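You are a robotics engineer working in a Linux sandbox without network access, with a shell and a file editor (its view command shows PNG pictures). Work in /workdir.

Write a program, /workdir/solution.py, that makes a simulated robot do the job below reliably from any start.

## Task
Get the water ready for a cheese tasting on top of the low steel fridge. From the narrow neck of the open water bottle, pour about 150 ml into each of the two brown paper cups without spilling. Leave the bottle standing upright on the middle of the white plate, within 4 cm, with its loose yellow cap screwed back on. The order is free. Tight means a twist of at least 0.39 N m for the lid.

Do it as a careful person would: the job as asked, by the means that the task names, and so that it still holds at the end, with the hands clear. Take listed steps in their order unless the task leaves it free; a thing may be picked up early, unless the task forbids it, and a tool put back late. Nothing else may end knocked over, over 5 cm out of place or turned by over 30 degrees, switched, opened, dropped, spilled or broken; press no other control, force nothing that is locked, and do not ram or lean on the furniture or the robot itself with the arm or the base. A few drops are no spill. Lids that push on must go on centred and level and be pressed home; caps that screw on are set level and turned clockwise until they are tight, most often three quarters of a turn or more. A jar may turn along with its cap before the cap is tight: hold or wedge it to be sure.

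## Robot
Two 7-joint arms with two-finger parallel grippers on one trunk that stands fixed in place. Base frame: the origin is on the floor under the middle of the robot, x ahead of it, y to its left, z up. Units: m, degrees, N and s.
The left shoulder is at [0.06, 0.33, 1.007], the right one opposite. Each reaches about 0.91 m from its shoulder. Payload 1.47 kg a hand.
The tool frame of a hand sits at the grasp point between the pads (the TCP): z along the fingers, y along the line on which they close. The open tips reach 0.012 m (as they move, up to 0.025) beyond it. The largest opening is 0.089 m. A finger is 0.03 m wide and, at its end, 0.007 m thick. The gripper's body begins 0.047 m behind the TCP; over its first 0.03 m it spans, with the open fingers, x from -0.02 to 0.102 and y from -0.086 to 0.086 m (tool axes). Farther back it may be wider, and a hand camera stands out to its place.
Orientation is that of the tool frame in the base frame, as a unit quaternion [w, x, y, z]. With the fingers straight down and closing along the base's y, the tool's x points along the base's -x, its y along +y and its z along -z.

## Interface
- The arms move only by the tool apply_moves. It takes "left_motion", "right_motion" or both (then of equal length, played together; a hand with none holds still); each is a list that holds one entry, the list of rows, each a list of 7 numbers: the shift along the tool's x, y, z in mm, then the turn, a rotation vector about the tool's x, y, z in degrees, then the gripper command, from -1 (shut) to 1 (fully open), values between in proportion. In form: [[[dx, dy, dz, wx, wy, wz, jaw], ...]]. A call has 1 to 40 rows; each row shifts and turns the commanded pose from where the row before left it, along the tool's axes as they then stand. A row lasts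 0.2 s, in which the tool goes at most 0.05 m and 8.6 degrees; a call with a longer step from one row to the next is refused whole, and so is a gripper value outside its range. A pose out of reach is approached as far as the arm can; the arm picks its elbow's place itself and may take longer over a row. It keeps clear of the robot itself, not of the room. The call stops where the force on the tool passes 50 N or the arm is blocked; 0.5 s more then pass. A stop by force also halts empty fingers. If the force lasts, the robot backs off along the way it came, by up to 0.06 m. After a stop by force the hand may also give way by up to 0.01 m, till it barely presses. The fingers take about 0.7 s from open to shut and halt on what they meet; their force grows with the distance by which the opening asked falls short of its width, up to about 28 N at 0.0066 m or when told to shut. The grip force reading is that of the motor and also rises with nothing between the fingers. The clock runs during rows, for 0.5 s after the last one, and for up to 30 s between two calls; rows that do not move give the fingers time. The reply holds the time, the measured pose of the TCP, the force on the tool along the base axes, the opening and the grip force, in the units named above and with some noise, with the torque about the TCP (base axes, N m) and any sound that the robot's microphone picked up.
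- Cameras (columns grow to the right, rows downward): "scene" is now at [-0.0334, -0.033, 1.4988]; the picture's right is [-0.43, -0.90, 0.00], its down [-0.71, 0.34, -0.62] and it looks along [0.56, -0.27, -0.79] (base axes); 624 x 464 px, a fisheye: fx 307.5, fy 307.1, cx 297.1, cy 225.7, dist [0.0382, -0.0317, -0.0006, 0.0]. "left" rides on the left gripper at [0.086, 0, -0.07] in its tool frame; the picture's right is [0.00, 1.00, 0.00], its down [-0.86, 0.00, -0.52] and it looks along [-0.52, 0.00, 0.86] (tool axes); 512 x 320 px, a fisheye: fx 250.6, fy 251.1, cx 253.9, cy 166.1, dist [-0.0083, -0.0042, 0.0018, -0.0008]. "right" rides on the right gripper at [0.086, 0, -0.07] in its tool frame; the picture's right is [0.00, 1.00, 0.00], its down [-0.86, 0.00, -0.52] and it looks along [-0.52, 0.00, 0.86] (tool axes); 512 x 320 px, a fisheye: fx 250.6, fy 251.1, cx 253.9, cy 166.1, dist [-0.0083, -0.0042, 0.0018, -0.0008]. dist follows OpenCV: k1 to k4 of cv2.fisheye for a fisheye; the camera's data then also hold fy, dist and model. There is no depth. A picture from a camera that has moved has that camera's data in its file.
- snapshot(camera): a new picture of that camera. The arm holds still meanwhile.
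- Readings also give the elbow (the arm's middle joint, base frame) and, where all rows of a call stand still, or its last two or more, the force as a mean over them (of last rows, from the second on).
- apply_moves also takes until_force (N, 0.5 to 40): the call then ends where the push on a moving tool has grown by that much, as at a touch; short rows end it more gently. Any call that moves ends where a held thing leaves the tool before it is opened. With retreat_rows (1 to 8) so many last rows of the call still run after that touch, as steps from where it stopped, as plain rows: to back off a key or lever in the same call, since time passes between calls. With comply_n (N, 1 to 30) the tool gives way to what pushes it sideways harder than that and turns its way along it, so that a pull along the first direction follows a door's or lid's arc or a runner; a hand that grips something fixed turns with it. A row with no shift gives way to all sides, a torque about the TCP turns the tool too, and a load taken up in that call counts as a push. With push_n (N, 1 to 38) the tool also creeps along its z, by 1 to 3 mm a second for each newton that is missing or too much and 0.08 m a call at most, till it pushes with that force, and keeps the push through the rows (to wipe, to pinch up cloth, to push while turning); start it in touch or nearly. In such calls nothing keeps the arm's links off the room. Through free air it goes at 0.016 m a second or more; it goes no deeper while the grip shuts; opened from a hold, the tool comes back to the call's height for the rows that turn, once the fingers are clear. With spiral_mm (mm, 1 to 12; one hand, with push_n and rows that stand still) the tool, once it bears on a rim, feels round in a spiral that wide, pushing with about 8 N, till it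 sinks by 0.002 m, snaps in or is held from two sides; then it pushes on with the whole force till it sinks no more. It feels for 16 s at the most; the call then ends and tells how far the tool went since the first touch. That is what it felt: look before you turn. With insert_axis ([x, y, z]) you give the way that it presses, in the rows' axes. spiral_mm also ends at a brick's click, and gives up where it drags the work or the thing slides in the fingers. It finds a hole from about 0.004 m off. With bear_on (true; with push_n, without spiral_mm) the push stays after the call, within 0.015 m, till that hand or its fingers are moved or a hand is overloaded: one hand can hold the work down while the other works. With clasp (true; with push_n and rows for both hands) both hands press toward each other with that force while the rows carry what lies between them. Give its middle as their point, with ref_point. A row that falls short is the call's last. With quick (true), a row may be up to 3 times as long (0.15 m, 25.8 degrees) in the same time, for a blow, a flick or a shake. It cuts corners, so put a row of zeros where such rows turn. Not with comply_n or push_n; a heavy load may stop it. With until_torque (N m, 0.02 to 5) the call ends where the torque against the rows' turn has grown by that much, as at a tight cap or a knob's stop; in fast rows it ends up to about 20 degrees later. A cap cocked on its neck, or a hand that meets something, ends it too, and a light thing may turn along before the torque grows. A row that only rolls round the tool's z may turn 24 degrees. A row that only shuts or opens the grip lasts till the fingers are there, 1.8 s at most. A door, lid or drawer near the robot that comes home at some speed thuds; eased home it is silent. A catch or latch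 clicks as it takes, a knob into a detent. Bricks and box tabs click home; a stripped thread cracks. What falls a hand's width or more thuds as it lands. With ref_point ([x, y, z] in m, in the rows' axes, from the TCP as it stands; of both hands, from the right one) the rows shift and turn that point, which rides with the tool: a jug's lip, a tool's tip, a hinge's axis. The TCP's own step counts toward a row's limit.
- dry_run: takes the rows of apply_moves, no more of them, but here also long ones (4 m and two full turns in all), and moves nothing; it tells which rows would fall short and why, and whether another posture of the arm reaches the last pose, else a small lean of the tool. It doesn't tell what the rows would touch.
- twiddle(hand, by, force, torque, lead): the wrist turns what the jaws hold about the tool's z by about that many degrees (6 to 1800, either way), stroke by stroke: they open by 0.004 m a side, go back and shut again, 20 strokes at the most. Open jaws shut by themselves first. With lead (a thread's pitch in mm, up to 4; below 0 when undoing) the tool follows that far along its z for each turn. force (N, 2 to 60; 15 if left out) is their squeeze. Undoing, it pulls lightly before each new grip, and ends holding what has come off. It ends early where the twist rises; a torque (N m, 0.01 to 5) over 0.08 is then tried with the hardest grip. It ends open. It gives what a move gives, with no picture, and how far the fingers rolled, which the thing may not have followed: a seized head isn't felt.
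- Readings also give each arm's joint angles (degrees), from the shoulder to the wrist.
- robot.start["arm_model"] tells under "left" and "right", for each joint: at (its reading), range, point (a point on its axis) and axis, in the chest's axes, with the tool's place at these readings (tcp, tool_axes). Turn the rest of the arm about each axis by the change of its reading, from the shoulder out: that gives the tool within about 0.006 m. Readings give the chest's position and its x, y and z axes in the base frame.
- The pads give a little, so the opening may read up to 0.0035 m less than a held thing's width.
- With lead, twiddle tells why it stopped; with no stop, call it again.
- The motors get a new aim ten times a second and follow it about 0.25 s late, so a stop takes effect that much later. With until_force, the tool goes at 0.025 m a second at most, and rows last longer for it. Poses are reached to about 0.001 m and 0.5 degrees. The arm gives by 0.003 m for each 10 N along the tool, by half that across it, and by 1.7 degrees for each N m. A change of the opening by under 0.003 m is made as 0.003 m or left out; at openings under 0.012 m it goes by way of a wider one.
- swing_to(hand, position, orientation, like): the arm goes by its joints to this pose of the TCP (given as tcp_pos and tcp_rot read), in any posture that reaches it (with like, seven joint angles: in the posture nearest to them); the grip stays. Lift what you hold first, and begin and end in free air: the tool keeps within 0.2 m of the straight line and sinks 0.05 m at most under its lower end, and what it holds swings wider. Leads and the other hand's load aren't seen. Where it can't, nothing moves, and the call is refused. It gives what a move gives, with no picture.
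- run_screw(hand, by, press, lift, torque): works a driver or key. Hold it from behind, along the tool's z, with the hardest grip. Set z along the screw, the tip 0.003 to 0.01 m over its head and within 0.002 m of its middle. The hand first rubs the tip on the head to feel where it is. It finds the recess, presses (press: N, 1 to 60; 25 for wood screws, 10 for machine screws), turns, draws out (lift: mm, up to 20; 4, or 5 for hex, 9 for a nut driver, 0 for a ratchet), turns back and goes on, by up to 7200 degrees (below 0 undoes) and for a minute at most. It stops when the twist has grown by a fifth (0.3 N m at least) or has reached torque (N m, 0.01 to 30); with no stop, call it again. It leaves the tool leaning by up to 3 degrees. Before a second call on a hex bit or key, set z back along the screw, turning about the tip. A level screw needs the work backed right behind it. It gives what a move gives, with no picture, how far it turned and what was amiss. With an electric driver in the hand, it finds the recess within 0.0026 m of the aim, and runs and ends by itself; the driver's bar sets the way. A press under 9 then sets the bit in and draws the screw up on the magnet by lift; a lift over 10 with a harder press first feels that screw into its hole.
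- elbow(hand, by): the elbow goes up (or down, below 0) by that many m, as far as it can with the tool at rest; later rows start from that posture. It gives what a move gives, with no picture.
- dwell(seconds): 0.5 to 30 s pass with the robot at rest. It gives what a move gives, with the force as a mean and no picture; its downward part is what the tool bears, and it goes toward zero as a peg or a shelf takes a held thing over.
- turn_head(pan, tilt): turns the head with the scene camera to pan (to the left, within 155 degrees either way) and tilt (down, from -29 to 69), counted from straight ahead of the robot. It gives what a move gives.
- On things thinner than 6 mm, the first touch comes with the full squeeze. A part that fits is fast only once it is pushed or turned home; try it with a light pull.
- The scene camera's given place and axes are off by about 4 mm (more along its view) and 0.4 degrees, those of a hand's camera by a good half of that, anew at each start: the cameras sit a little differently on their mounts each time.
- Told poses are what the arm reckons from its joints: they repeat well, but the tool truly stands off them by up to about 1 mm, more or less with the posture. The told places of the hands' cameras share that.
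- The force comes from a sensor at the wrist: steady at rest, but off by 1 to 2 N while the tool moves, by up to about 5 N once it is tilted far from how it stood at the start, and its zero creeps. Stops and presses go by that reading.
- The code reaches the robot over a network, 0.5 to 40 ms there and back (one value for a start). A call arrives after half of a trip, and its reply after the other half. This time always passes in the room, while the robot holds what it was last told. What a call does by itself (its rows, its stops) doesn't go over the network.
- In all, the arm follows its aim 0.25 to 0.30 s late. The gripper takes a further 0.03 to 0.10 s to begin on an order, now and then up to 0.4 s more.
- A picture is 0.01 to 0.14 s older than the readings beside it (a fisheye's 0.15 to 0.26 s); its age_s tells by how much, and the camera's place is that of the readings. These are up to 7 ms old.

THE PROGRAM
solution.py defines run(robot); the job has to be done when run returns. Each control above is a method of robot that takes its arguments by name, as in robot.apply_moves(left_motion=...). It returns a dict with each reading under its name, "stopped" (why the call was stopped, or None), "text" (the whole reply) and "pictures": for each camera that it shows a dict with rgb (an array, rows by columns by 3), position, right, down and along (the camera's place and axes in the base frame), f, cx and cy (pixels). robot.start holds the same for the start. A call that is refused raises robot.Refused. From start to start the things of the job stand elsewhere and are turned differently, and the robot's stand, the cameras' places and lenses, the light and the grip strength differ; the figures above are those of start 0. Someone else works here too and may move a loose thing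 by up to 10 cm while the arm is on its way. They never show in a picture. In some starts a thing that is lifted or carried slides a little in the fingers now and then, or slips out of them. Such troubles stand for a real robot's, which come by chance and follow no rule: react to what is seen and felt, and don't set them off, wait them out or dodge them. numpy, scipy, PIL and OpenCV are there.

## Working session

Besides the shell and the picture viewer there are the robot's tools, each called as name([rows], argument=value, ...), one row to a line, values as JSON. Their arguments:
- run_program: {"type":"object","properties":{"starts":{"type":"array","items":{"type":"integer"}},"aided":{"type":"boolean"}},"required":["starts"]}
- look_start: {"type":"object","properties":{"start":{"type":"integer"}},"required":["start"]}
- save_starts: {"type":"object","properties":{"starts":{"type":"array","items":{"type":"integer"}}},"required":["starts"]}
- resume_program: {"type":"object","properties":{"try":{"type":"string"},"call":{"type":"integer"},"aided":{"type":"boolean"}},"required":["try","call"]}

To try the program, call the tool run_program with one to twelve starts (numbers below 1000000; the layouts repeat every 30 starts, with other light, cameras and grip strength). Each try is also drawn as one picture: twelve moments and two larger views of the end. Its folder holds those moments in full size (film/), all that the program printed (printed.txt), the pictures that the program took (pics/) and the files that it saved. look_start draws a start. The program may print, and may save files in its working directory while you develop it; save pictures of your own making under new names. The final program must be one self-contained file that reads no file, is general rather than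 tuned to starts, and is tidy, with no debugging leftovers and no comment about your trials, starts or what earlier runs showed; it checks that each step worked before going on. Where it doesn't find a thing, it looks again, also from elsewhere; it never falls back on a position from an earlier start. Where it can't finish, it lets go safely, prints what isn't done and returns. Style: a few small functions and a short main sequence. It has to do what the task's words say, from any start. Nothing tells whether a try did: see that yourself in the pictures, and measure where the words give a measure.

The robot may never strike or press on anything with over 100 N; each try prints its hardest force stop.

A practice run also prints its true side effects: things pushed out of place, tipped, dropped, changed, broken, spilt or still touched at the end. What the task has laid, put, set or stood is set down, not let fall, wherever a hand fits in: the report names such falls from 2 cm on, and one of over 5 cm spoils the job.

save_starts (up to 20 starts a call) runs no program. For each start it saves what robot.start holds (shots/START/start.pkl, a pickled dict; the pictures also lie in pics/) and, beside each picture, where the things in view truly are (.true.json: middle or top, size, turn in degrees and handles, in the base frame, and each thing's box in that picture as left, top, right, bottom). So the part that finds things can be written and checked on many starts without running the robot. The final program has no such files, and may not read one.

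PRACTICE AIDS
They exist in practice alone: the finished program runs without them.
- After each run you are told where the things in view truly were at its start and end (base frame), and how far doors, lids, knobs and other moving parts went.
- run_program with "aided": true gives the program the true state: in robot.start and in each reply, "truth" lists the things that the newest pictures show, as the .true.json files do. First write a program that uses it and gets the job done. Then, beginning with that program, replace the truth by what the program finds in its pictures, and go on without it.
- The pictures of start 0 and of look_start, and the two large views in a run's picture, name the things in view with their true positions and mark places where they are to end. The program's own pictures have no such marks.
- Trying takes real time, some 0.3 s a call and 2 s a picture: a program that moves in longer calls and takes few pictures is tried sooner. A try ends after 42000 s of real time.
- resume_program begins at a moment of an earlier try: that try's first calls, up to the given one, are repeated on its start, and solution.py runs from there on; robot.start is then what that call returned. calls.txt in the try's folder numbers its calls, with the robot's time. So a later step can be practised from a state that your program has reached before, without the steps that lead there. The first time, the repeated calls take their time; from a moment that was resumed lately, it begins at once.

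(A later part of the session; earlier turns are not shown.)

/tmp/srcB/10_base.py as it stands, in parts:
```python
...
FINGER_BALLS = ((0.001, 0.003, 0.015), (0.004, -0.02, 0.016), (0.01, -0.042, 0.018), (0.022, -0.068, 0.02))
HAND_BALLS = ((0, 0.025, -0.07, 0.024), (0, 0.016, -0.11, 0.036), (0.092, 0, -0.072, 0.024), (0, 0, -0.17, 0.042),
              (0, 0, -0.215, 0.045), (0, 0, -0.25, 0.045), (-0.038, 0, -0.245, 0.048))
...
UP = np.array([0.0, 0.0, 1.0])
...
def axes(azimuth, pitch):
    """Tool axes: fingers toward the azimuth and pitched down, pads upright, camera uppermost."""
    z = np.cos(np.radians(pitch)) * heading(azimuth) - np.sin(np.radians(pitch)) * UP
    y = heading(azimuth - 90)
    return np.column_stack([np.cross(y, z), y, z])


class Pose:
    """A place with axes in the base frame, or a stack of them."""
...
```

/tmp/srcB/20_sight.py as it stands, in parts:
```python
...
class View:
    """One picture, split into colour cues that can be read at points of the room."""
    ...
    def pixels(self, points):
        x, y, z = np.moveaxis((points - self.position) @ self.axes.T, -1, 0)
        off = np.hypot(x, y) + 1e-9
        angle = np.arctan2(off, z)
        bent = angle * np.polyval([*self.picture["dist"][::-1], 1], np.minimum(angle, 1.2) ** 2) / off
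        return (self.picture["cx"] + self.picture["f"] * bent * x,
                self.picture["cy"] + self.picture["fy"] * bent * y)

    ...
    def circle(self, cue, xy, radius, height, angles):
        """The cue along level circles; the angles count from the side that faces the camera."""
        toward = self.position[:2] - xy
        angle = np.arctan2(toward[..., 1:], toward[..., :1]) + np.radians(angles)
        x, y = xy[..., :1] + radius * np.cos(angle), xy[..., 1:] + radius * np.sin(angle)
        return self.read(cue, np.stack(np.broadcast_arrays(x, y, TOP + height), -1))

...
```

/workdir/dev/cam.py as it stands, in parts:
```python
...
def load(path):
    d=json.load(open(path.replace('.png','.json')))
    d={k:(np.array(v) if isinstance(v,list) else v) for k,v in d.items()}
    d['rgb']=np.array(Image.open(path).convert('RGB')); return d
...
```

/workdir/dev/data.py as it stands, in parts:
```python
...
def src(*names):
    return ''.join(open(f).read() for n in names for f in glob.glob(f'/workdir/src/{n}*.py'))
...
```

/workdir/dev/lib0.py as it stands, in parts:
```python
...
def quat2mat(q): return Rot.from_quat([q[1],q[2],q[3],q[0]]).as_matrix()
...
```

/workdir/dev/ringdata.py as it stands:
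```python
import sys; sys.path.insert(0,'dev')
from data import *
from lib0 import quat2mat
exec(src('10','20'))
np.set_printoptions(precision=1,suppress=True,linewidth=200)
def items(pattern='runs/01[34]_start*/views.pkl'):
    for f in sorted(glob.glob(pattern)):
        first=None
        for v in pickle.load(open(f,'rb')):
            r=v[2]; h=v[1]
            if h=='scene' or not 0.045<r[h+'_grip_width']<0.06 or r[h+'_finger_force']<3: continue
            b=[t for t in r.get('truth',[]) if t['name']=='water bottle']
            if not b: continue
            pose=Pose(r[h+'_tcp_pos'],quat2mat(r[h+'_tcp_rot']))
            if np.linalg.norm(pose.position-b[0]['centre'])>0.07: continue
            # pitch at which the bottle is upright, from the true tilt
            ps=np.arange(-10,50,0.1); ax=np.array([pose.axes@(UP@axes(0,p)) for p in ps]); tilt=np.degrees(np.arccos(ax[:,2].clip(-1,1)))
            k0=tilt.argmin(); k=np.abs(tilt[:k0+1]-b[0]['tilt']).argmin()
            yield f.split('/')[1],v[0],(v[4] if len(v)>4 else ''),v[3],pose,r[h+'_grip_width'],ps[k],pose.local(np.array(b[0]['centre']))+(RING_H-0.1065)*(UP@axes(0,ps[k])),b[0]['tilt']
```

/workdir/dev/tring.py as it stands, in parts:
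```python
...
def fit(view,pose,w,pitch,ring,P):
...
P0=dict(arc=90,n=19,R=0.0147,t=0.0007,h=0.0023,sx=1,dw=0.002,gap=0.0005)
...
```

View /workdir/runs/014_start11/film.png

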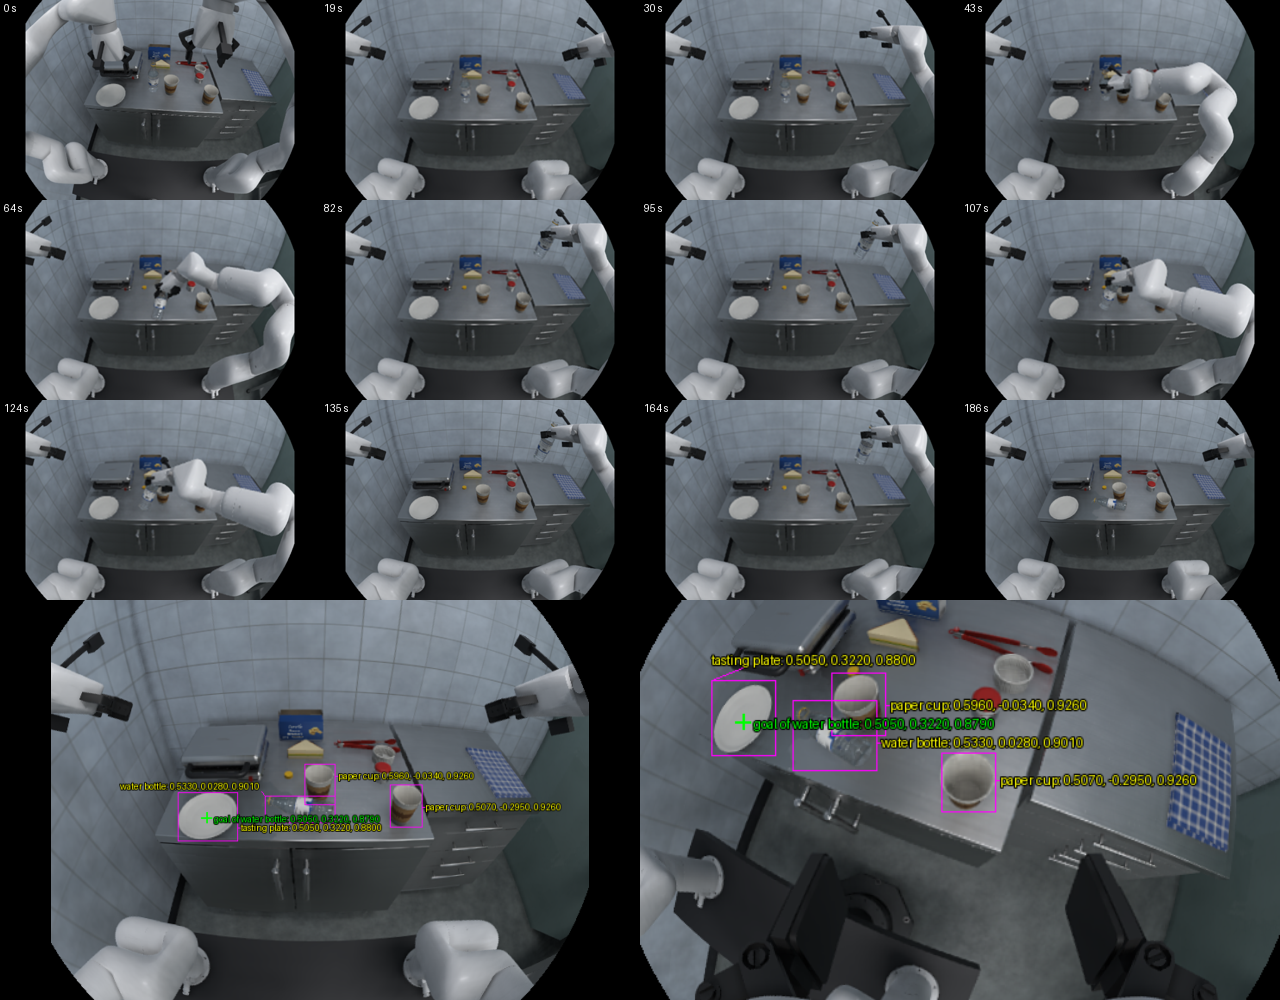

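```bash
cd /workdir && cat > /tmp/tr3.py <<'E'
import sys; sys.path.insert(0,'dev')
from tring import *
for run,n,who,view,pose,w,tp,tr,tilt in D:
    if who in('pour','cap_height'): continue
    if run=='014_start11' and n>60: continue
    p0=min((0,10,17,24),key=lambda p:abs(p-tp+2)); t=time.time()
    P={**P0,'dw':0,'sx':2-min(1,w/0.064),'R':0.0146,'h':0.0019,'t':0.0006}
    ring,p,q=fit(view,pose,w,p0,0.076*(UP@axes(0,p0)),P)
    print(run,n,who,'tilt',tilt,'true pitch %.1f fit %.1f  d %.1f'%(tp,p,p-tp),'ring err',1000*axes(0,tp)@(ring-tr),'ring',1000*ring,'q %.2f'%q)
E
python3 /tmp/tr3.py; for s in 2 20 22 23; do echo == $s; grep -E "take_bottle|pour |water_in|choose right|fill_cup" runs/014_start$s/log.txt | cut -c1-150 | head -24; done
```

```text
013_start0 28  tilt 0 true pitch 9.8 fit 9.5  d -0.3 ring err [ 1.7 -1.6 -0.5] ring [77.9  1.5 -9.1] q 0.69
013_start0 33  tilt 45 true pitch 10.1 fit 9.3  d -0.8 ring err [ 1.8 -1.5 -1.2] ring [77.7  1.8 -9. ] q 0.72
013_start0 39  tilt 45 true pitch 9.7 fit 9.4  d -0.3 ring err [ 1.8 -2.  -1.1] ring [77.7  1.8 -9. ] q 0.72
013_start0 44  tilt 45 true pitch 10.3 fit 9.1  d -1.2 ring err [ 1.9 -1.9 -1. ] ring [77.8  1.7 -9.3] q 0.72
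013_start0 49  tilt 45 true pitch 10.0 fit 9.1  d -0.9 ring err [ 1.8 -1.6 -0.7] ring [78.   1.8 -9.1] q 0.72
013_start0 51  tilt 0 true pitch 10.2 fit 9.7  d -0.5 ring err [ 1.5 -1.9 -1.1] ring [78.3  1.2 -9.7] q 0.70
013_start0 56  tilt 45 true pitch 9.8 fit 9.3  d -0.5 ring err [ 1.6 -1.1 -1.3] ring [77.7  1.3 -9.6] q 0.69
013_start0 62  tilt 45 true pitch 10.5 fit 9.7  d -0.8 ring err [ 2.9 -1.1 -0.9] ring [77.7  1.5 -9. ] q 0.69
013_start0 67  tilt 45 true pitch 9.9 fit 9.6  d -0.3 ring err [ 1.5 -1.6 -1.6] ring [77.9  1.5 -9.4] q 0.69
013_start0 81  tilt 0 true pitch 10.0 fit 10.0  d -0.0 ring err [ 2.2 -1.5 -1.4] ring [78.1  1.4 -9.1] q 0.70
013_start23 28  tilt 0 true pitch 9.9 fit 9.8  d -0.1 ring err [ 1.7  2.5 -1.1] ring [77.7 -2.5 -8. ] q 0.67
013_start23 33  tilt 45 true pitch 9.7 fit 9.5  d -0.2 ring err [ 2.2  2.2 -1.8] ring [77.3 -2.2 -7.3] q 0.68
013_start23 39  tilt 45 true pitch 9.9 fit 9.6  d -0.3 ring err [ 1.9  2.3 -1.3] ring [77.2 -2.4 -7.5] q 0.67
013_start23 44  tilt 45 true pitch 9.7 fit 9.6  d -0.1 ring err [ 1.1  1.8 -1.7] ring [76.9 -2.  -7.8] q 0.68
013_start23 46  tilt 0 true pitch 10.0 fit 9.7  d -0.3 ring err [ 0.8  1.9 -1. ] ring [77.3 -2.4 -8.5] q 0.68
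013_start23 51  tilt 45 true pitch 10.2 fit 10.0  d -0.2 ring err [ 2.2  2.4 -1.5] ring [77.1 -2.  -8. ] q 0.67
013_start23 57  tilt 45 true pitch 10.1 fit 10.0  d -0.1 ring err [ 1.8  2.1 -2. ] ring [77.3 -1.9 -7.7] q 0.68
013_start23 62  tilt 45 true pitch 10.3 fit 10.2  d -0.1 ring err [ 2.2  2.5 -1.6] ring [77.3 -2.1 -7.8] q 0.68
013_start23 76  tilt 0 true pitch 9.7 fit 10.2  d 0.5 ring err [ 1.1  2.2 -1.1] ring [77.2 -2.2 -8.3] q 0.69
013_start4 28  tilt 0 true pitch 9.8 fit 13.6  d 3.8 ring err [-2.8 -0.2  5.9] ring [ 82.8   0.5 -16. ] q 0.71
013_start4 33  tilt 45 true pitch 10.0 fit 13.6  d 3.6 ring err [-2.9  0.3  6.2] ring [ 82.7   0.1 -16. ] q 0.67
013_start7 28  tilt 1 true pitch 9.2 fit 10.4  d 1.2 ring err [ 0.1 -3.7  2.2] ring [ 80.    2.7 -13.5] q 0.69
013_start7 33  tilt 46 true pitch 8.7 fit 10.2  d 1.5 ring err [-0.3 -3.4  3. ] ring [ 80.1   3.4 -12.6] q 0.68
013_start7 39  tilt 44 true pitch 11.8 fit 10.0  d -1.8 ring err [ 0.3 -2.9  2. ] ring [ 78.7   3.1 -17.1] q 0.72
013_start7 44  tilt 43 true pitch 12.8 fit 10.0  d -2.8 ring err [ 1.8 -3.2  2.6] ring [ 78.9   3.1 -17. ] q 0.72
013_start7 49  tilt 43 true pitch 12.7 fit 10.1  d -2.6 ring err [ 2.2 -3.5  2.2] ring [ 78.8   3.1 -17. ] q 0.72
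013_start7 51  tilt 2 true pitch 7.9 fit 10.1  d 2.2 ring err [-6.3 -3.4  1.7] ring [ 78.4   3.  -17.1] q 0.74
013_start7 56  tilt 43 true pitch 12.5 fit 10.3  d -2.2 ring err [ 1.5 -3.2  1.9] ring [ 78.8   3.3 -17.4] q 0.71
013_start7 62  tilt 41 true pitch 15.4 fit 13.1  d -2.3 ring err [-0.7 -3.   2. ] ring [ 76.8   2.9 -23.3] q 0.72
013_start7 67  tilt 40 true pitch 16.6 fit 13.2  d -3.4 ring err [ 1.3 -2.8  2. ] ring [ 77.   3. -23.] q 0.72
013_start7 72  tilt 41 true pitch 15.4 fit 13.2  d -2.2 ring err [-1.  -3.   2.1] ring [ 77.2   2.9 -23.3] q 0.73
013_start7 86  tilt 6 true pitch 3.7 fit 13.6  d 9.9 ring err [-19.2  -3.   -0.4] ring [ 76.9   2.7 -22.6] q 0.76
014_start11 27 take_bottle tilt 0 true pitch 24.1 fit 22.8  d -1.3 ring err [-1.2 -2.   6.5] ring [ 73.5   0.4 -29. ] q 0.71
014_start11 33 fill_cup tilt 35 true pitch 24.9 fit 31.5  d 6.6 ring err [-1.  -1.5 11.9] ring [ 74.2   0.7 -32.7] q 0.69
014_start11 39 fill_cup tilt 29 true pitch 40.3 fit 2.2  d -38.1 ring err [ 3.  -1.3  0.1] ring [ 51.7   0.4 -42.6] q 0.22
014_start11 50 fill_cup tilt 29 true pitch 41.0 fit 26.0  d -15.0 ring err [ 2.6 -0.8  0.5] ring [ 47.1   0.4 -41.7] q 0.14
014_start2 27 take_bottle tilt 1 true pitch 9.3 fit 10.8  d 1.5 ring err [ 1.6 -1.4  0.9] ring [ 79.2   2.2 -12.8] q 0.71
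014_start2 41 fill_cup tilt 45 true pitch 10.4 fit 10.3  d -0.1 ring err [ 3.9 -0.9  0.3] ring [ 79.5   2.2 -12.4] q 0.69
014_start2 47 fill_cup tilt 45 true pitch 10.7 fit 10.3  d -0.4 ring err [ 3.5 -1.   0.6] ring [ 79.1   1.2 -12.9] q 0.70
014_start2 52 fill_cup tilt 46 true pitch 9.5 fit 10.1  d 0.6 ring err [ 2.  -0.8  0.7] ring [ 79.1   1.6 -12.9] q 0.70
014_start2 56 fill_cup tilt 45 true pitch 10.4 fit 10.6  d 0.2 ring err [ 4.1 -1.   1.9] ring [ 78.9   1.7 -12.7] q 0.72
014_start2 62 fill_cup tilt 45 true pitch 10.8 fit 10.6  d -0.2 ring err [ 4.4 -1.   1.3] ring [ 78.7   1.5 -12.8] q 0.72
014_start2 67 fill_cup tilt 45 true pitch 10.7 fit 10.6  d -0.1 ring err [ 4.2 -1.   1.8] ring [ 78.7   1.7 -12.6] q 0.72
014_start2 72 fill_cup tilt 45 true pitch 10.5 fit 10.5  d -0.0 ring err [ 4.1 -1.2  1. ] ring [ 78.8   1.6 -12.6] q 0.72
014_start2 85 stand_bottle tilt 0 true pitch 9.9 fit 10.6  d 0.7 ring err [ 2.6 -0.1  1.3] ring [ 78.6   1.5 -13. ] q 0.72
014_start2 87 stand_bottle tilt 0 true pitch 9.9 fit 10.4  d 0.5 ring err [ 2.6 -0.3  1.2] ring [ 78.5   1.7 -12.9] q 0.73
014_start2 102 steady_bottle tilt 0 true pitch -0.0 fit 0.4  d 0.4 ring err [ 3.8 -1.1  0.8] ring [74.8  1.6  5.5] q 0.61
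014_start2 147 stand_bottle tilt 0 true pitch 9.9 fit 6.5  d -3.4 ring err [-2.2  2.9  3.9] ring [ 82.2  -2.3 -15.1] q 0.66
014_start20 27 take_bottle tilt 0 true pitch 9.9 fit 8.7  d -1.2 ring err [ 1.  -2.6 -2.4] ring [76.4  2.3 -8.1] q 0.65
014_start20 33 fill_cup tilt 46 true pitch 8.9 fit 8.9  d 0.0 ring err [-0.4 -2.6 -1.6] ring [77.   2.3 -8.4] q 0.69
014_start20 39 fill_cup tilt 46 true pitch 9.4 fit 8.9  d -0.5 ring err [-0.4 -2.9 -1.9] ring [76.6  2.6 -8.5] q 0.69
014_start20 43 fill_cup tilt 46 true pitch 9.0 fit 8.3  d -0.7 ring err [-0.1 -3.  -0.7] ring [77.4  2.8 -8.1] q 0.70
014_start20 49 fill_cup tilt 46 true pitch 9.4 fit 8.3  d -1.1 ring err [ 0.2 -2.5 -1.4] ring [76.9  2.4 -8. ] q 0.71
014_start20 54 fill_cup tilt 46 true pitch 9.1 fit 8.4  d -0.7 ring err [-0.2 -2.9 -1.2] ring [77.1  2.8 -8.2] q 0.71
014_start20 67 stand_bottle tilt 0 true pitch 10.0 fit 8.8  d -1.2 ring err [ 0.4 -2.5 -2.2] ring [76.6  2.  -8.8] q 0.70
014_start20 69 stand_bottle tilt 0 true pitch 10.0 fit 8.8  d -1.2 ring err [ 0.4 -2.7 -2.3] ring [76.6  2.2 -8.8] q 0.70
014_start20 84 steady_bottle tilt 1 true pitch -1.0 fit -1.1  d -0.1 ring err [-0.7 -3.2 -2.2] ring [69.5  3.2 17.2] q 0.52
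014_start22 27 take_bottle tilt 1 true pitch 22.8 fit 27.8  d 5.0 ring err [1.4 2.1 1.7] ring [ 71.3  -1.5 -19.2] q 0.66
014_start22 33 fill_cup tilt 36 true pitch 23.2 fit 28.6  d 5.4 ring err [2.1 1.6 3.4] ring [ 71.8  -1.8 -19.7] q 0.67
014_start22 39 fill_cup tilt 35 true pitch 25.6 fit 29.2  d 3.6 ring err [4.9 2.1 2.8] ring [ 71.5  -1.9 -20.5] q 0.66
014_start22 45 fill_cup tilt 35 true pitch 25.2 fit 29.7  d 4.5 ring err [3.5 2.  2.4] ring [ 71.1  -1.9 -21. ] q 0.67
014_start22 49 fill_cup tilt 35 true pitch 25.2 fit 29.1  d 3.9 ring err [3.9 1.4 2.8] ring [ 71.1  -1.6 -21.1] q 0.69
014_start22 55 fill_cup tilt 36 true pitch 24.2 fit 23.3  d -0.9 ring err [2.6 2.1 0.7] ring [ 69.3  -1.7 -19.3] q 0.69
014_start22 60 fill_cup tilt 35 true pitch 25.2 fit 29.4  d 4.2 ring err [4.  1.4 3. ] ring [ 71.4  -1.7 -20.8] q 0.70
014_start22 73 stand_bottle tilt 0 true pitch 24.9 fit 29.4  d 4.5 ring err [3.2 1.5 2.7] ring [ 70.6  -1.4 -20.4] q 0.67
014_start22 75 stand_bottle tilt 0 true pitch 24.9 fit 29.4  d 4.5 ring err [3.1 1.5 2.6] ring [ 70.5  -1.4 -20.5] q 0.68
014_start22 90 steady_bottle tilt 0 true pitch -0.0 fit -0.7  d -0.7 ring err [ 3.4  0.9 -1.1] ring [69.9 -1.4 10.8] q 0.59
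014_start23 27 take_bottle tilt 0 true pitch 9.7 fit 9.6  d -0.1 ring err [ 0.2  2.3 -1.6] ring [ 78.2  -2.5 -10.6] q 0.68
014_start23 33 fill_cup tilt 45 true pitch 10.2 fit 9.5  d -0.7 ring err [ 1.7  1.7 -0.8] ring [ 78.4  -2.6 -10.4] q 0.68
014_start23 39 fill_cup tilt 46 true pitch 9.7 fit 9.5  d -0.2 ring err [ 1.1  3.  -1. ] ring [ 78.5  -2.5 -10.3] q 0.68
014_start23 44 fill_cup tilt 45 true pitch 10.4 fit 9.7  d -0.7 ring err [ 1.9  2.4 -0.9] ring [ 78.4  -2.5 -10.3] q 0.69
014_start23 49 fill_cup tilt 46 true pitch 9.5 fit 9.7  d 0.2 ring err [ 0.9  2.3 -1.3] ring [ 78.3  -2.7 -10.5] q 0.69
014_start23 53 fill_cup tilt 45 true pitch 10.4 fit 9.8  d -0.6 ring err [ 1.8  2.2 -0.8] ring [ 78.7  -2.5 -11.3] q 0.68
014_start23 59 fill_cup tilt 45 true pitch 10.6 fit 9.9  d -0.7 ring err [ 2.2  2.9 -0.4] ring [ 78.6  -2.1 -10.8] q 0.69
014_start23 64 fill_cup tilt 45 true pitch 10.5 fit 9.8  d -0.7 ring err [ 1.7  2.5 -0.1] ring [ 78.8  -2.2 -10.5] q 0.69
014_start23 77 stand_bottle tilt 0 true pitch 9.6 fit 9.9  d 0.3 ring err [ 1.2  2.4 -1.4] ring [ 78.2  -2.2 -10.3] q 0.65
014_start23 79 stand_bottle tilt 0 true pitch 9.6 fit 9.9  d 0.3 ring err [ 1.1  2.2 -1.4] ring [ 78.2  -2.1 -10.3] q 0.64
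014_start23 94 steady_bottle tilt 1 true pitch -1.4 fit -1.4  d 0.0 ring err [ 0.7  3.4 -1.4] ring [68.7 -3.6 15.7] q 0.52
014_start7 27 take_bottle tilt 0 true pitch 16.8 fit 13.3  d -3.5 ring err [ 0.8 -3.7  1.2] ring [ 76.3   3.3 -17.7] q 0.75
014_start7 33 fill_cup tilt 41 true pitch 15.8 fit 13.9  d -1.9 ring err [-0.2 -3.9  2.1] ring [ 76.8   3.3 -17.1] q 0.74
014_start7 39 fill_cup tilt 37 true pitch 22.0 fit 19.5  d -2.5 ring err [ 1.7 -3.2  3.7] ring [ 75.6   3.  -24.2] q 0.72
014_start7 45 fill_cup tilt 37 true pitch 22.0 fit 20.5  d -1.5 ring err [ 1.5 -3.   2.8] ring [ 75.6   3.  -24.7] q 0.73
014_start7 50 fill_cup tilt 37 true pitch 21.9 fit 20.6  d -1.3 ring err [ 2.1 -3.   3.5] ring [ 75.3   3.  -24.1] q 0.73
014_start7 54 fill_cup tilt 37 true pitch 21.9 fit 19.4  d -2.5 ring err [ 1.4 -3.3  2.7] ring [ 74.7   2.9 -24.1] q 0.72
014_start7 60 fill_cup tilt 37 true pitch 22.3 fit 19.0  d -3.3 ring err [ 1.8 -2.8  2. ] ring [ 74.7   3.  -24.4] q 0.72
014_start7 65 fill_cup tilt 37 true pitch 22.1 fit 19.4  d -2.7 ring err [ 2.1 -3.2  2.9] ring [ 75.    3.2 -24.3] q 0.72
014_start7 78 stand_bottle tilt 0 true pitch 22.4 fit 25.6  d 3.2 ring err [-0.4 -2.4  4.5] ring [ 74.2   2.8 -30. ] q 0.65
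014_start7 80 stand_bottle tilt 0 true pitch 22.4 fit 20.5  d -1.9 ring err [-0.3 -2.5  2.9] ring [ 72.8   2.9 -29.3] q 0.65
014_start7 95 steady_bottle tilt 0 true pitch -0.0 fit -0.1  d -0.1 ring err [ 0.3 -2.2  0.9] ring [75.2  2.   7.1] q 0.57
== 2
[18 25s] choose right 10 az 19 gap 14 spare 23 from [-11. -49.  -6. 106.  20.  84. -31.]
[30 48s] take_bottle 372 right [0.5302, -0.34, 1.3591] F [1.6, -0.9, -5.1] w 0.0573 17.0 q [ 21. -38. -18. 125.  38.  17. -50.]
[30 48s] fill_cup RAISED Trouble('there is no free way for the right arm')
[39 55s] choose right (np.float64(15.637477932856555), -50) az -38 gap 72 spare 19 from [ 22. -38. -18. 125.  38.  18. -50.]
[45 82s] pour 105 left 267
[47 84s] water_in_cup 121 expected 105
[50 93s] pour 29 left 238
[52 95s] water_in_cup 152 expected 150
[53 102s] fill_cup weight -3.4
[54 102s] choose right (np.float64(42.26636686215761), 35) az 84 gap 111 spare 46 from [  2. -35.  -5. 122.  55.  26. -60.]
[60 124s] pour 105 left 133
[62 127s] water_in_cup 101 expected 105
[65 137s] pour 45 left 88
[67 140s] water_in_cup 140 expected 145
[70 147s] pour 10 left 78
[72 150s] water_in_cup 156 expected 150
[73 155s] fill_cup weight -2.1
[83 172s] choose right (array([0.53, 0.16]), 0) az 36 gap 33 spare 32 from [  7. -36.  -9. 123.  53.  24. -60.]
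[94 191s] choose right 0 az 31 gap 39 spare 21 from [-11. -49.  -6. 106.  20.  84. -31.]
[144 280s] take_bottle 77 left [0.5313, 0.3412, 1.3604] F [0.7, -0.2, -1.0] w 0.0575 16.9 q [-17. -34.   5. 121.  70.  36. -69.]
== 20
[18 25s] choose right 10 az 21 gap 50 spare 15 from [  9. -51. -10. 106.   6.  81. -19.]
[30 47s] take_bottle 349 right [0.5306, -0.34, 1.3603] F [-1.0, -1.1, -3.7] w 0.0551 17.3 q [ 36. -43. -29. 127.   9.  14. -28.]
[31 47s] choose right (np.float64(43.29312240436472), -35) az 6 gap 83 spare 35 from [ 36. -43. -29. 127.   9.  14. -28.]
[37 71s] pour 105 left 244
[39 73s] water_in_cup 142 expected 105
[40 79s] fill_cup weight -1.8
[41 79s] choose right (np.float64(4.657273180905046), -35) az -37 gap 34 spare 23 from [ 35. -42. -28. 127.  11.  14. -30.]
[47 102s] pour 105 left 139
[49 104s] water_in_cup 93 expected 105
[52 115s] pour 49 left 89
[54 118s] water_in_cup 150 expected 142
[55 123s] fill_cup weight -0.8
[65 140s] choose right (array([0.58 , 0.204]), 0.009) az 46 gap 20 spare 37 from [ 37. -43. -30. 127.   8.  14. -28.]
[76 158s] choose right 0 az 37 gap 18 spare 30 from [  9. -51. -10. 107.   7.  81. -19.]
== 22
[18 25s] choose right 24 az 43 gap 12 spare 30 from [ -6. -49.  -7. 106.  17.  84. -28.]
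[30 49s] take_bottle 373 right [0.5295, -0.3399, 1.3603] F [0.0, -0.2, -3.9] w 0.0552 16.7 q [ -6. -31.  -3. 113.  38.  43. -45.]
[31 49s] choose right (np.float64(-3.6345992611172626), -35) az -41 gap 45 spare 27 from [ -6. -31.  -3. 113.  38.  43. -45.]
[37 72s] pour 105 left 268
[39 75s] water_in_cup 88 expected 105
[43 88s] pour 52 left 216
[45 90s] water_in_cup 150 expected 140
[46 96s] fill_cup weight -2.2
[47 96s] choose right (np.float64(32.399095623255505), -35) az -11 gap 99 spare 29 from [ -4. -30.  -5. 112.  36.  44. -43.]
[53 120s] pour 105 left 111
[55 122s] water_in_cup 109 expected 105
[58 133s] pour 40 left 71
[60 136s] water_in_cup 147 expected 149
[61 142s] fill_cup weight -1.1
[71 158s] choose right (array([0.46, 0.3 ]), 0.009) az 48 gap 31 spare 18 from [ -5. -31.  -4. 112.  37.  43. -44.]
[82 177s] choose right 0 az 49 gap 36 spare 34 from [ -6. -50.  -7. 107.  17.  83. -28.]
== 23
[18 26s] choose right 10 az 31 gap 92 spare 35 from [-14. -49.  -5. 106.  22.  86. -32.]
[30 49s] take_bottle 369 right [0.5294, -0.3402, 1.3602] F [-1.0, -2.9, -4.9] w 0.056 16.5 q [  8. -36. -10. 123.  52.  23. -59.]
[31 49s] choose right (np.float64(36.47405673940572), 50) az 90 gap 75 spare 44 from [  8. -36. -10. 123.  52.  23. -59.]
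[37 73s] pour 105 left 264
[39 75s] water_in_cup 107 expected 105
[42 85s] pour 41 left 223
[44 87s] water_in_cup 138 expected 148
[47 94s] pour 12 left 211
[49 97s] water_in_cup 147 expected 150
[50 103s] fill_cup weight -3.1
[51 103s] choose right (np.float64(40.87229231615949), 35) az 84 gap 40 spare 24 from [  4. -35.  -7. 123.  58.  25. -63.]
[57 125s] pour 105 left 106
[59 128s] water_in_cup 117 expected 105
[62 137s] pour 33 left 74
[64 140s] water_in_cup 152 expected 150
[65 144s] fill_cup weight -1.9
[75 161s] choose right (array([0.54 , 0.396]), 0.009) az 77 gap 47 spare 24 from [  5. -36.  -8. 123.  56.  24. -62.]
[86 181s] choose right 0 az 51 gap 35 spare 28 from [-13. -49.  -5. 106.  22.  85. -32.]
```

```bash
cd /workdir && sed -n 18,34p runs/014_start11/calls.txt | cut -c1-220; python3 - <<'E'
import pickle,json,glob
for run in ('014_start11','014_start22','014_start7'):
    V=pickle.load(open(f'runs/{run}/views.pkl','rb'))
    for v in V:
        if v[0] in (21,23,27,33):
            r=v[2]; print(run,v[0],v[1],r['right_tcp_pos'],r['right_contact_force'],r.get('right_mean force'),r['right_moment'],[(t['centre'],t['tilt'],t['yaw']) for t in r['truth'] if t['name']=='paper cup'])
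E
ls runs/014_start11/pics | head -40
```

```text
18 28.3 s dry_run
19 30.3 s apply_moves
20 33.2 s apply_moves
21 33.2 s snapshot
22 34.6 s apply_moves
23 34.6 s snapshot
24 36.6 s apply_moves
25 38.1 s dwell
26 39.8 s apply_moves
27 39.9 s snapshot
28 41.1 s apply_moves
29 42.6 s dwell
30 47.7 s apply_moves
31 48.3 s dry_run
32 53.5 s apply_moves
33 53.5 s snapshot
34 55.7 s apply_moves
014_start11 21 right [0.5691, -0.0058, 1.1456] [0.1, 0.2, 0.2] None [-0.06, -0.01, -0.03] [([0.574, -0.058, 0.926], 0, 74.0), ([0.507, -0.295, 0.926], 0, 28.0)]
014_start11 23 right [0.5712, 0.0097, 1.065] [-0.3, 0.0, 0.7] None [-0.12, 0.0, -0.07] [([0.574, -0.058, 0.926], 0, 74.0), ([0.507, -0.295, 0.926], 0, 28.0)]
014_start11 27 right [0.5895, 0.048, 0.9961] [-1.0, -0.6, 3.6] [-0.33, 0.1, 1.88] [-0.16, 0.04, -0.06] [([0.576, -0.057, 0.924], 0, 74.0), ([0.507, -0.295, 0.926], 0, 28.0)]
014_start11 33 right [0.4805, 0.0041, 1.1038] [-0.5, 0.1, -3.3] [-0.4, -0.12, -3.66] [-0.14, -0.11, -0.07] [([0.576, -0.056, 0.926], 0, 75.0), ([0.507, -0.295, 0.926], 0, 28.0)]
014_start22 21 right [0.4264, 0.0094, 1.1437] [0.1, -0.5, 0.0] None [0.01, 0.01, 0.04] [([0.755, -0.132, 0.926], 0, -103.0), ([0.48, -0.064, 0.926], 0, 164.0)]
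014_start22 23 right [0.4407, 0.023, 1.0646] [0.1, 0.0, -0.1] None [0.0, -0.01, 0.0] [([0.755, -0.132, 0.926], 0, -103.0), ([0.48, -0.064, 0.926], 0, 164.0)]
014_start22 27 right [0.4676, 0.0509, 0.9972] [0.8, -1.2, 2.9] [0.48, -0.96, 2.05] [0.0, -0.19, -0.03] [([0.755, -0.132, 0.926], 0, -103.0), ([0.48, -0.064, 0.926], 0, 164.0)]
014_start22 33 right [0.6972, -0.0228, 1.1049] [0.0, -0.3, -4.0] [-0.01, -0.17, -3.91] [-0.08, -0.04, 0.02] [([0.755, -0.132, 0.926], 0, -103.0), ([0.48, -0.064, 0.926], 0, 164.0)]
014_start7 21 right [0.7148, -0.0459, 1.142] [0.2, 0.2, -0.1] None [-0.01, -0.02, 0.0] [([0.536, -0.03, 0.926], 0, -110.0), ([0.612, -0.256, 0.926], 0, -112.0)]
014_start7 23 right [0.7327, -0.0401, 1.0616] [-0.2, 0.0, -0.2] None [0.0, -0.04, 0.0] [([0.536, -0.03, 0.926], 0, -110.0), ([0.612, -0.256, 0.926], 0, -112.0)]
014_start7 27 right [0.7664, -0.0195, 0.9916] [-1.3, 0.7, 2.2] [-0.85, 0.92, 1.4] [0.04, -0.03, -0.05] [([0.536, -0.03, 0.926], 0, -110.0), ([0.612, -0.256, 0.926], 0, -112.0)]
014_start7 33 right [0.5399, -0.1656, 1.1032] [0.1, 0.4, -4.3] [-0.56, 0.24, -4.12] [-0.11, -0.13, -0.04] [([0.536, -0.03, 0.926], 0, -110.0), ([0.612, -0.256, 0.926], 0, -112.0)]
000_left.json
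000_left.png
000_right.json
000_right.png
000_scene.json
000_scene.png
008_left.json
008_left.png
010_left.json
010_left.png
013_left.json
013_left.png
015_right.json
015_right.png
017_right.json
017_right.png
020_right.json
020_right.png
021_scene.json
021_scene.png
026_right.json
026_right.png
028_right.json
028_right.png
033_right.json
033_right.png
042_right.json
042_right.png
044_right.json
044_right.png
050_right.json
050_right.png
054_left.json
054_left.png
056_left.json
056_left.png
059_left.json
059_left.png
060_scene.json
060_scene.png
```

```bash
cd /workdir && cat dev/tlinks.py dev/data.py dev/show.py; ls runs/014_start11/film
```

```text
import sys; sys.path.insert(0,'dev')
from data import *
from lib0 import Arm,quat2mat
exec(src('10','20'))
def spheres(A,q,side):
    p,R,P,Ax=A.fk(np.radians(q)); w=P[5]; y=Ax[5]; f=Ax[4]*np.sign(Ax[4]@(w-P[3])); z=R[:,2]
    S=[(w+0.0*y,0.045),(w-0.06*y,0.045),(w-0.06*y-0.06*f,0.04),(w-0.03*y-0.11*f,0.045),(w-0.16*f,0.048),(w-0.22*f,0.05)]
    S+=[(p-0.17*z,0.042),(p-0.23*z,0.045),((p-0.235*z+w)/2,0.05)]
    fg=0.0445
    for a,b,c,r in [(0, fg + 0.004, 0.004, 0.017), (0, fg + 0.016, -0.04, 0.026), (0, 0.04, -0.075, 0.03),(0, 0.016, -0.11, 0.04), (0.092, 0, -0.072, 0.024)]:
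        S+=[(p+R@[a,b,c],r),(p+R@[a,-b,c],r)]
    return S
def draw(pic,r,start):
    v=View(pic); k=2; im=cv2.resize(pic['rgb'],None,fx=k,fy=k,interpolation=cv2.INTER_CUBIC)
    for side in ('left','right'):
        for j,(c,rad) in enumerate(spheres(Arm(start,side),r[side+'_joint angles'],side)):
            d=c-v.position; D=np.linalg.norm(d); d/=D
            if D<0.2: continue
            a=np.cross(d,UP); a/=np.linalg.norm(a); b=np.cross(d,a); t=np.linspace(0,6.3,30)[:,None]
            u=np.stack(v.pixels(c+rad/np.sqrt(1-(rad/D)**2)*(np.cos(t)*a+np.sin(t)*b)),1)
            cv2.polylines(im,[(u*k).astype(np.int32)],False,(255,0,0) if j<6 else (0,160,0),1)
    return im
ims=[]
for s in (0,7,23):
    st=pickle.load(open(f'shots/{s}/start.pkl','rb'))
    V=pickle.load(open(f'runs/013_start{s}/views.pkl','rb')); n,c,r,p=[v for v in V if v[1]=='scene'][-1]
    ims.append(draw(p,r,st)[150:650,250:850])
for s in (2,9,23):
    st=pickle.load(open(f'shots/{s}/start.pkl','rb')); ims.append(cv2.resize(draw(st['pictures']['scene'],st,st),(600,500),interpolation=cv2.INTER_AREA))
Image.fromarray(np.vstack([np.hstack(ims[:3]),np.hstack(ims[3:])])).save('view/a.png')
import pickle,json,glob,re,time,sys
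from PIL import Image
def src(*names):
    return ''.join(open(f).read() for n in names for f in glob.glob(f'/workdir/src/{n}*.py'))
def truth_of(s):
    out={}
    for c in ['scene','left','right']:
        for t in json.load(open(f'/workdir/shots/{s%30}/pics/000_{c}.true.json'))['things']:
            out.setdefault(t['name'],set()).add(tuple(t['centre'][:2]))
    return {k:sorted(v) for k,v in out.items()}
def surveys():
    for f in sorted(glob.glob('/workdir/runs/*/survey.pkl')):
        yield int(re.search(r'start(\d+)',f).group(1)),pickle.load(open(f,'rb'))[0]
def starts():
    for s in range(30):
        d=pickle.load(open(f'/workdir/shots/{s}/start.pkl','rb')); yield s,[d['pictures'][c] for c in ('scene','left','right')]
def surveys2():
    for f in sorted(glob.glob('/workdir/runs/*/survey2.pkl')):
        yield (int(re.search(r'start(\d+)',f).group(1)),*pickle.load(open(f,'rb')))
import sys,pickle,numpy as np
from PIL import Image,ImageDraw
def show(specs,out,cols=3,scale=1.0):
    ims=[]
    for run,calls in specs:
        V=pickle.load(open(f'/workdir/runs/{run}/views.pkl','rb'))
        for v in V:
            if v[0] in calls or (len(v)>4 and v[4] in calls):
                im=Image.fromarray(v[3]['rgb']).resize((int(512*scale),int(320*scale))); ImageDraw.Draw(im).text((4,4),f'{run} {v[0]} {v[1]} {v[4] if len(v)>4 else ""}',fill=(255,0,0)); ims.append(im)
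    w,h=ims[0].size; S=Image.new('RGB',(w*cols,h*((len(ims)+cols-1)//cols)))
    for i,im in enumerate(ims): S.paste(im,(i%cols*w,i//cols*h))
    S.save(out)
if __name__=='__main__':
    a=sys.argv[1:]; cols=int(a[0]); scale=float(a[1])
    show([(x.split(':')[0],[int(c) if c.isdigit() else c for c in x.split(':')[1].split(',')]) for x in a[2:]],'/workdir/view/a.png',cols,scale)
00_0s.png
01_19s.png
02_30s.png
03_43s.png
04_64s.png
05_82s.png
06_95s.png
07_107s.png
08_124s.png
09_135s.png
10_164s.png
11_186s.png
```

```bash
cd /workdir && cat > /tmp/side.py <<'E'
import sys; sys.path.insert(0,'dev')
from data import *
from lib0 import quat2mat
exec(src('10','20'))
C=[]
def consider(tag,cam,r,p):
    for h in ('left','right'):
        if h==cam: continue
        P=Pose(r[h+'_tcp_pos'],quat2mat(r[h+'_tcp_rot'])); c=P.position-0.1*P.axes[:,2]
        d=c-p['position']; D=np.linalg.norm(d); d/=D
        if d@np.array(p['along'])<0.72: continue
        C.append((abs(d@P.axes[:,1]),D,tag,cam,h,P,p,r[h+'_grip_width']))
for f in sorted(glob.glob('runs/01[34]*/views.pkl')):
    for v in pickle.load(open(f,'rb')): consider(f.split('/')[1]+':%d'%v[0],v[1],v[2],v[3])
for s in range(30):
    d=pickle.load(open(f'shots/{s}/start.pkl','rb'))
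    for c,p in d['pictures'].items(): consider('shot%d'%s,c,d,p)
C.sort(key=lambda c:-c[0]+0.3*c[1])
ims=[]
for a,D,tag,cam,h,P,p,w in C[:6]:
    print(round(a,2),round(D,2),tag,cam,h)
    v=View(p); x,z=np.meshgrid(np.arange(-0.1,0.13,0.0005),np.arange(-0.3,0.04,0.0005))
    pts=P.position+x[...,None]*P.axes[:,0]+z[...,None]*P.axes[:,2]; u,vv=v.pixels(pts)
    im=cv2.remap(p['rgb'],u.astype(np.float32),vv.astype(np.float32),cv2.INTER_CUBIC)
    px=lambda x,z:(int((x+0.1)/0.0005),int((z+0.3)/0.0005))
    for bx,by,bz,r in HAND_BALLS: cv2.circle(im,px(bx,bz),int(r/0.0005),(255,0,0),1)
    for y,bz,r in FINGER_BALLS: cv2.circle(im,px(0,bz),int(r/0.0005),(0,200,0),1)
    ims.append(im)
Image.fromarray(np.vstack([np.hstack(ims[:3]),np.hstack(ims[3:])])).save('view/a.png')
E
python3 /tmp/side.py
```

```text
0.58 0.38 013_start0:84 left right
0.69 0.75 014_start2:149 scene left
0.64 0.7 014_start23:80 scene right
0.46 0.34 shot5 scene right
0.48 0.43 shot2 scene left
0.47 0.42 shot9 scene left
```

View /workdir/view/a.png

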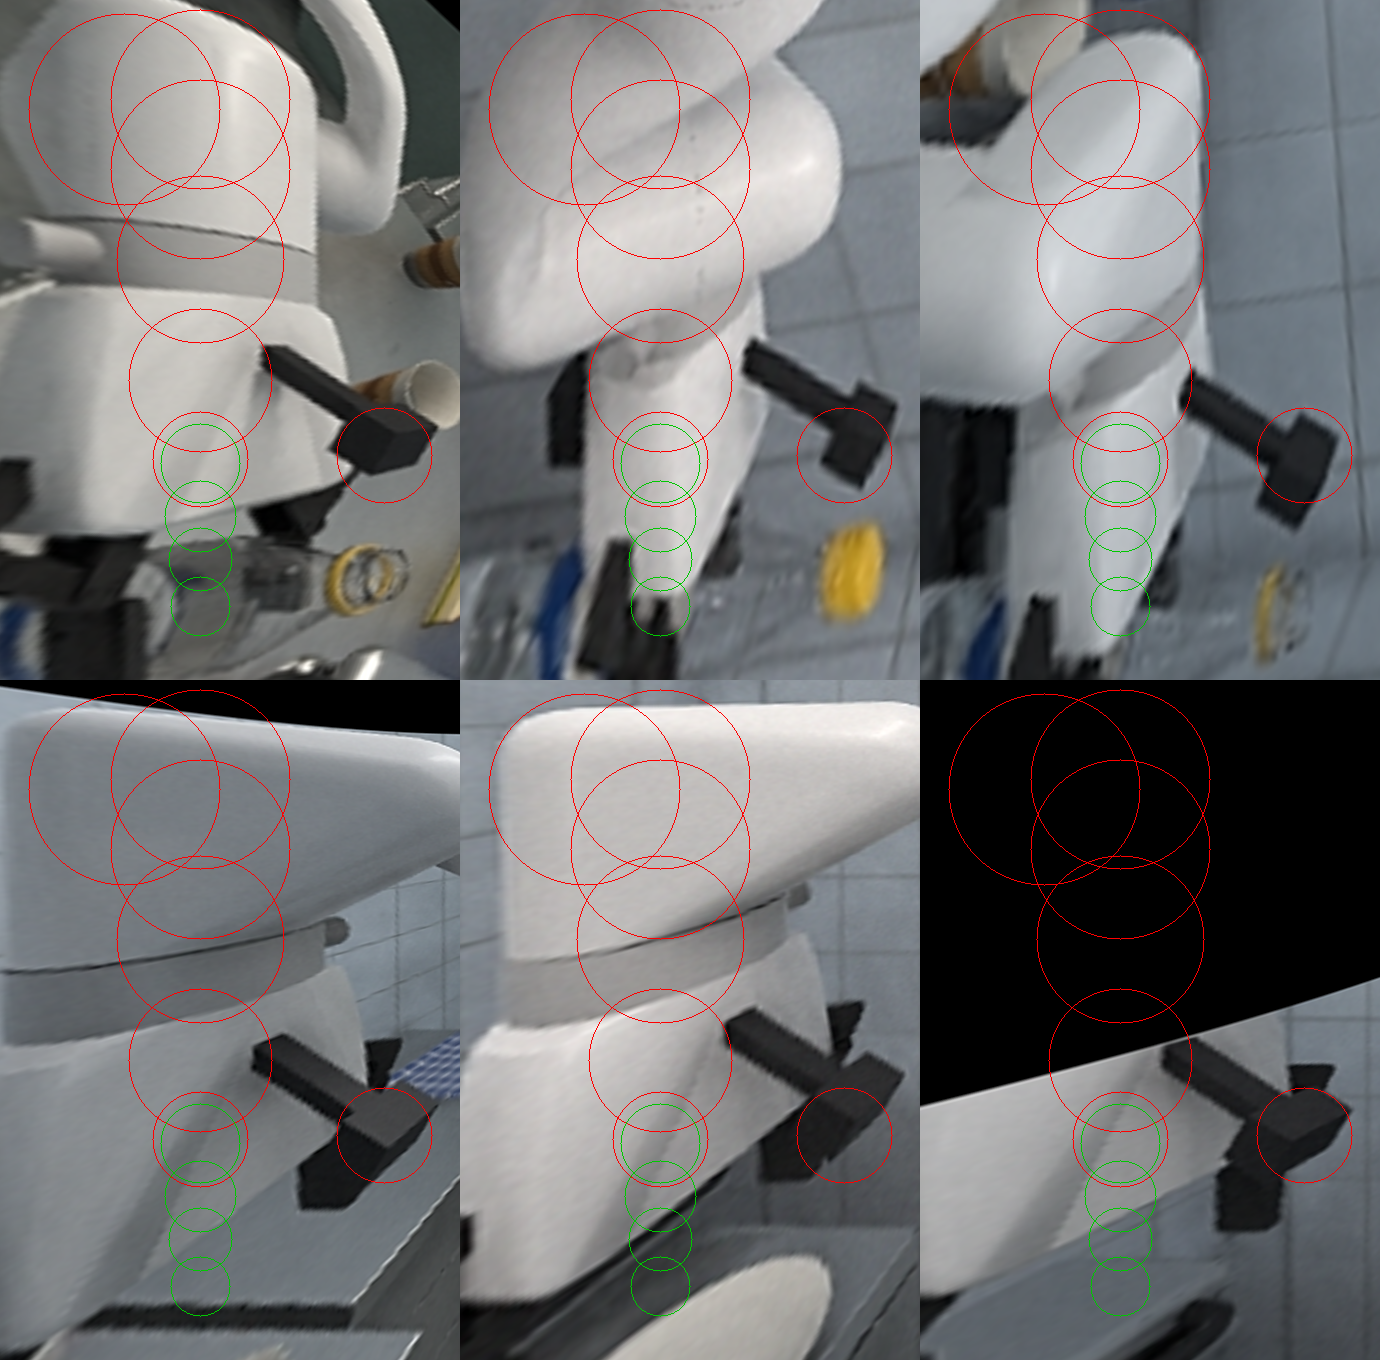

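```bash
cd /workdir && sed -e 's/abs(d@P.axes\[:,1\])/abs(d@P.axes[:,0])/' -e 's/np.arange(-0.1,0.13,0.0005)/np.arange(-0.115,0.115,0.0005)/' -e 's/x\[...,None\]\*P.axes\[:,0\]/x[...,None]*P.axes[:,1]/' -e 's/(x+0.1)\//(x+0.115)\//' -e 's/for bx,by,bz,r in HAND_BALLS: cv2.circle(im,px(bx,bz)/for bx,by,bz,r in [*HAND_BALLS,*[(a,-b,c,e) for a,b,c,e in HAND_BALLS]]: cv2.circle(im,px(by,bz)/' -e 's/for y,bz,r in FINGER_BALLS: cv2.circle(im,px(0,bz)/for s_,(y,bz,r) in [(s_,b) for s_ in (-1,1) for b in FINGER_BALLS]: cv2.circle(im,px(s_*(y+w\/2),bz)/' /tmp/side.py > /tmp/front.py && python3 /tmp/front.py
```

```text
1.0 0.31 014_start23:78 left right
0.97 0.28 014_start2:105 left right
0.97 0.28 014_start20:87 left right
0.97 0.29 013_start23:88 left right
0.98 0.34 014_start22:74 left right
0.94 0.29 013_start0:93 left right
```

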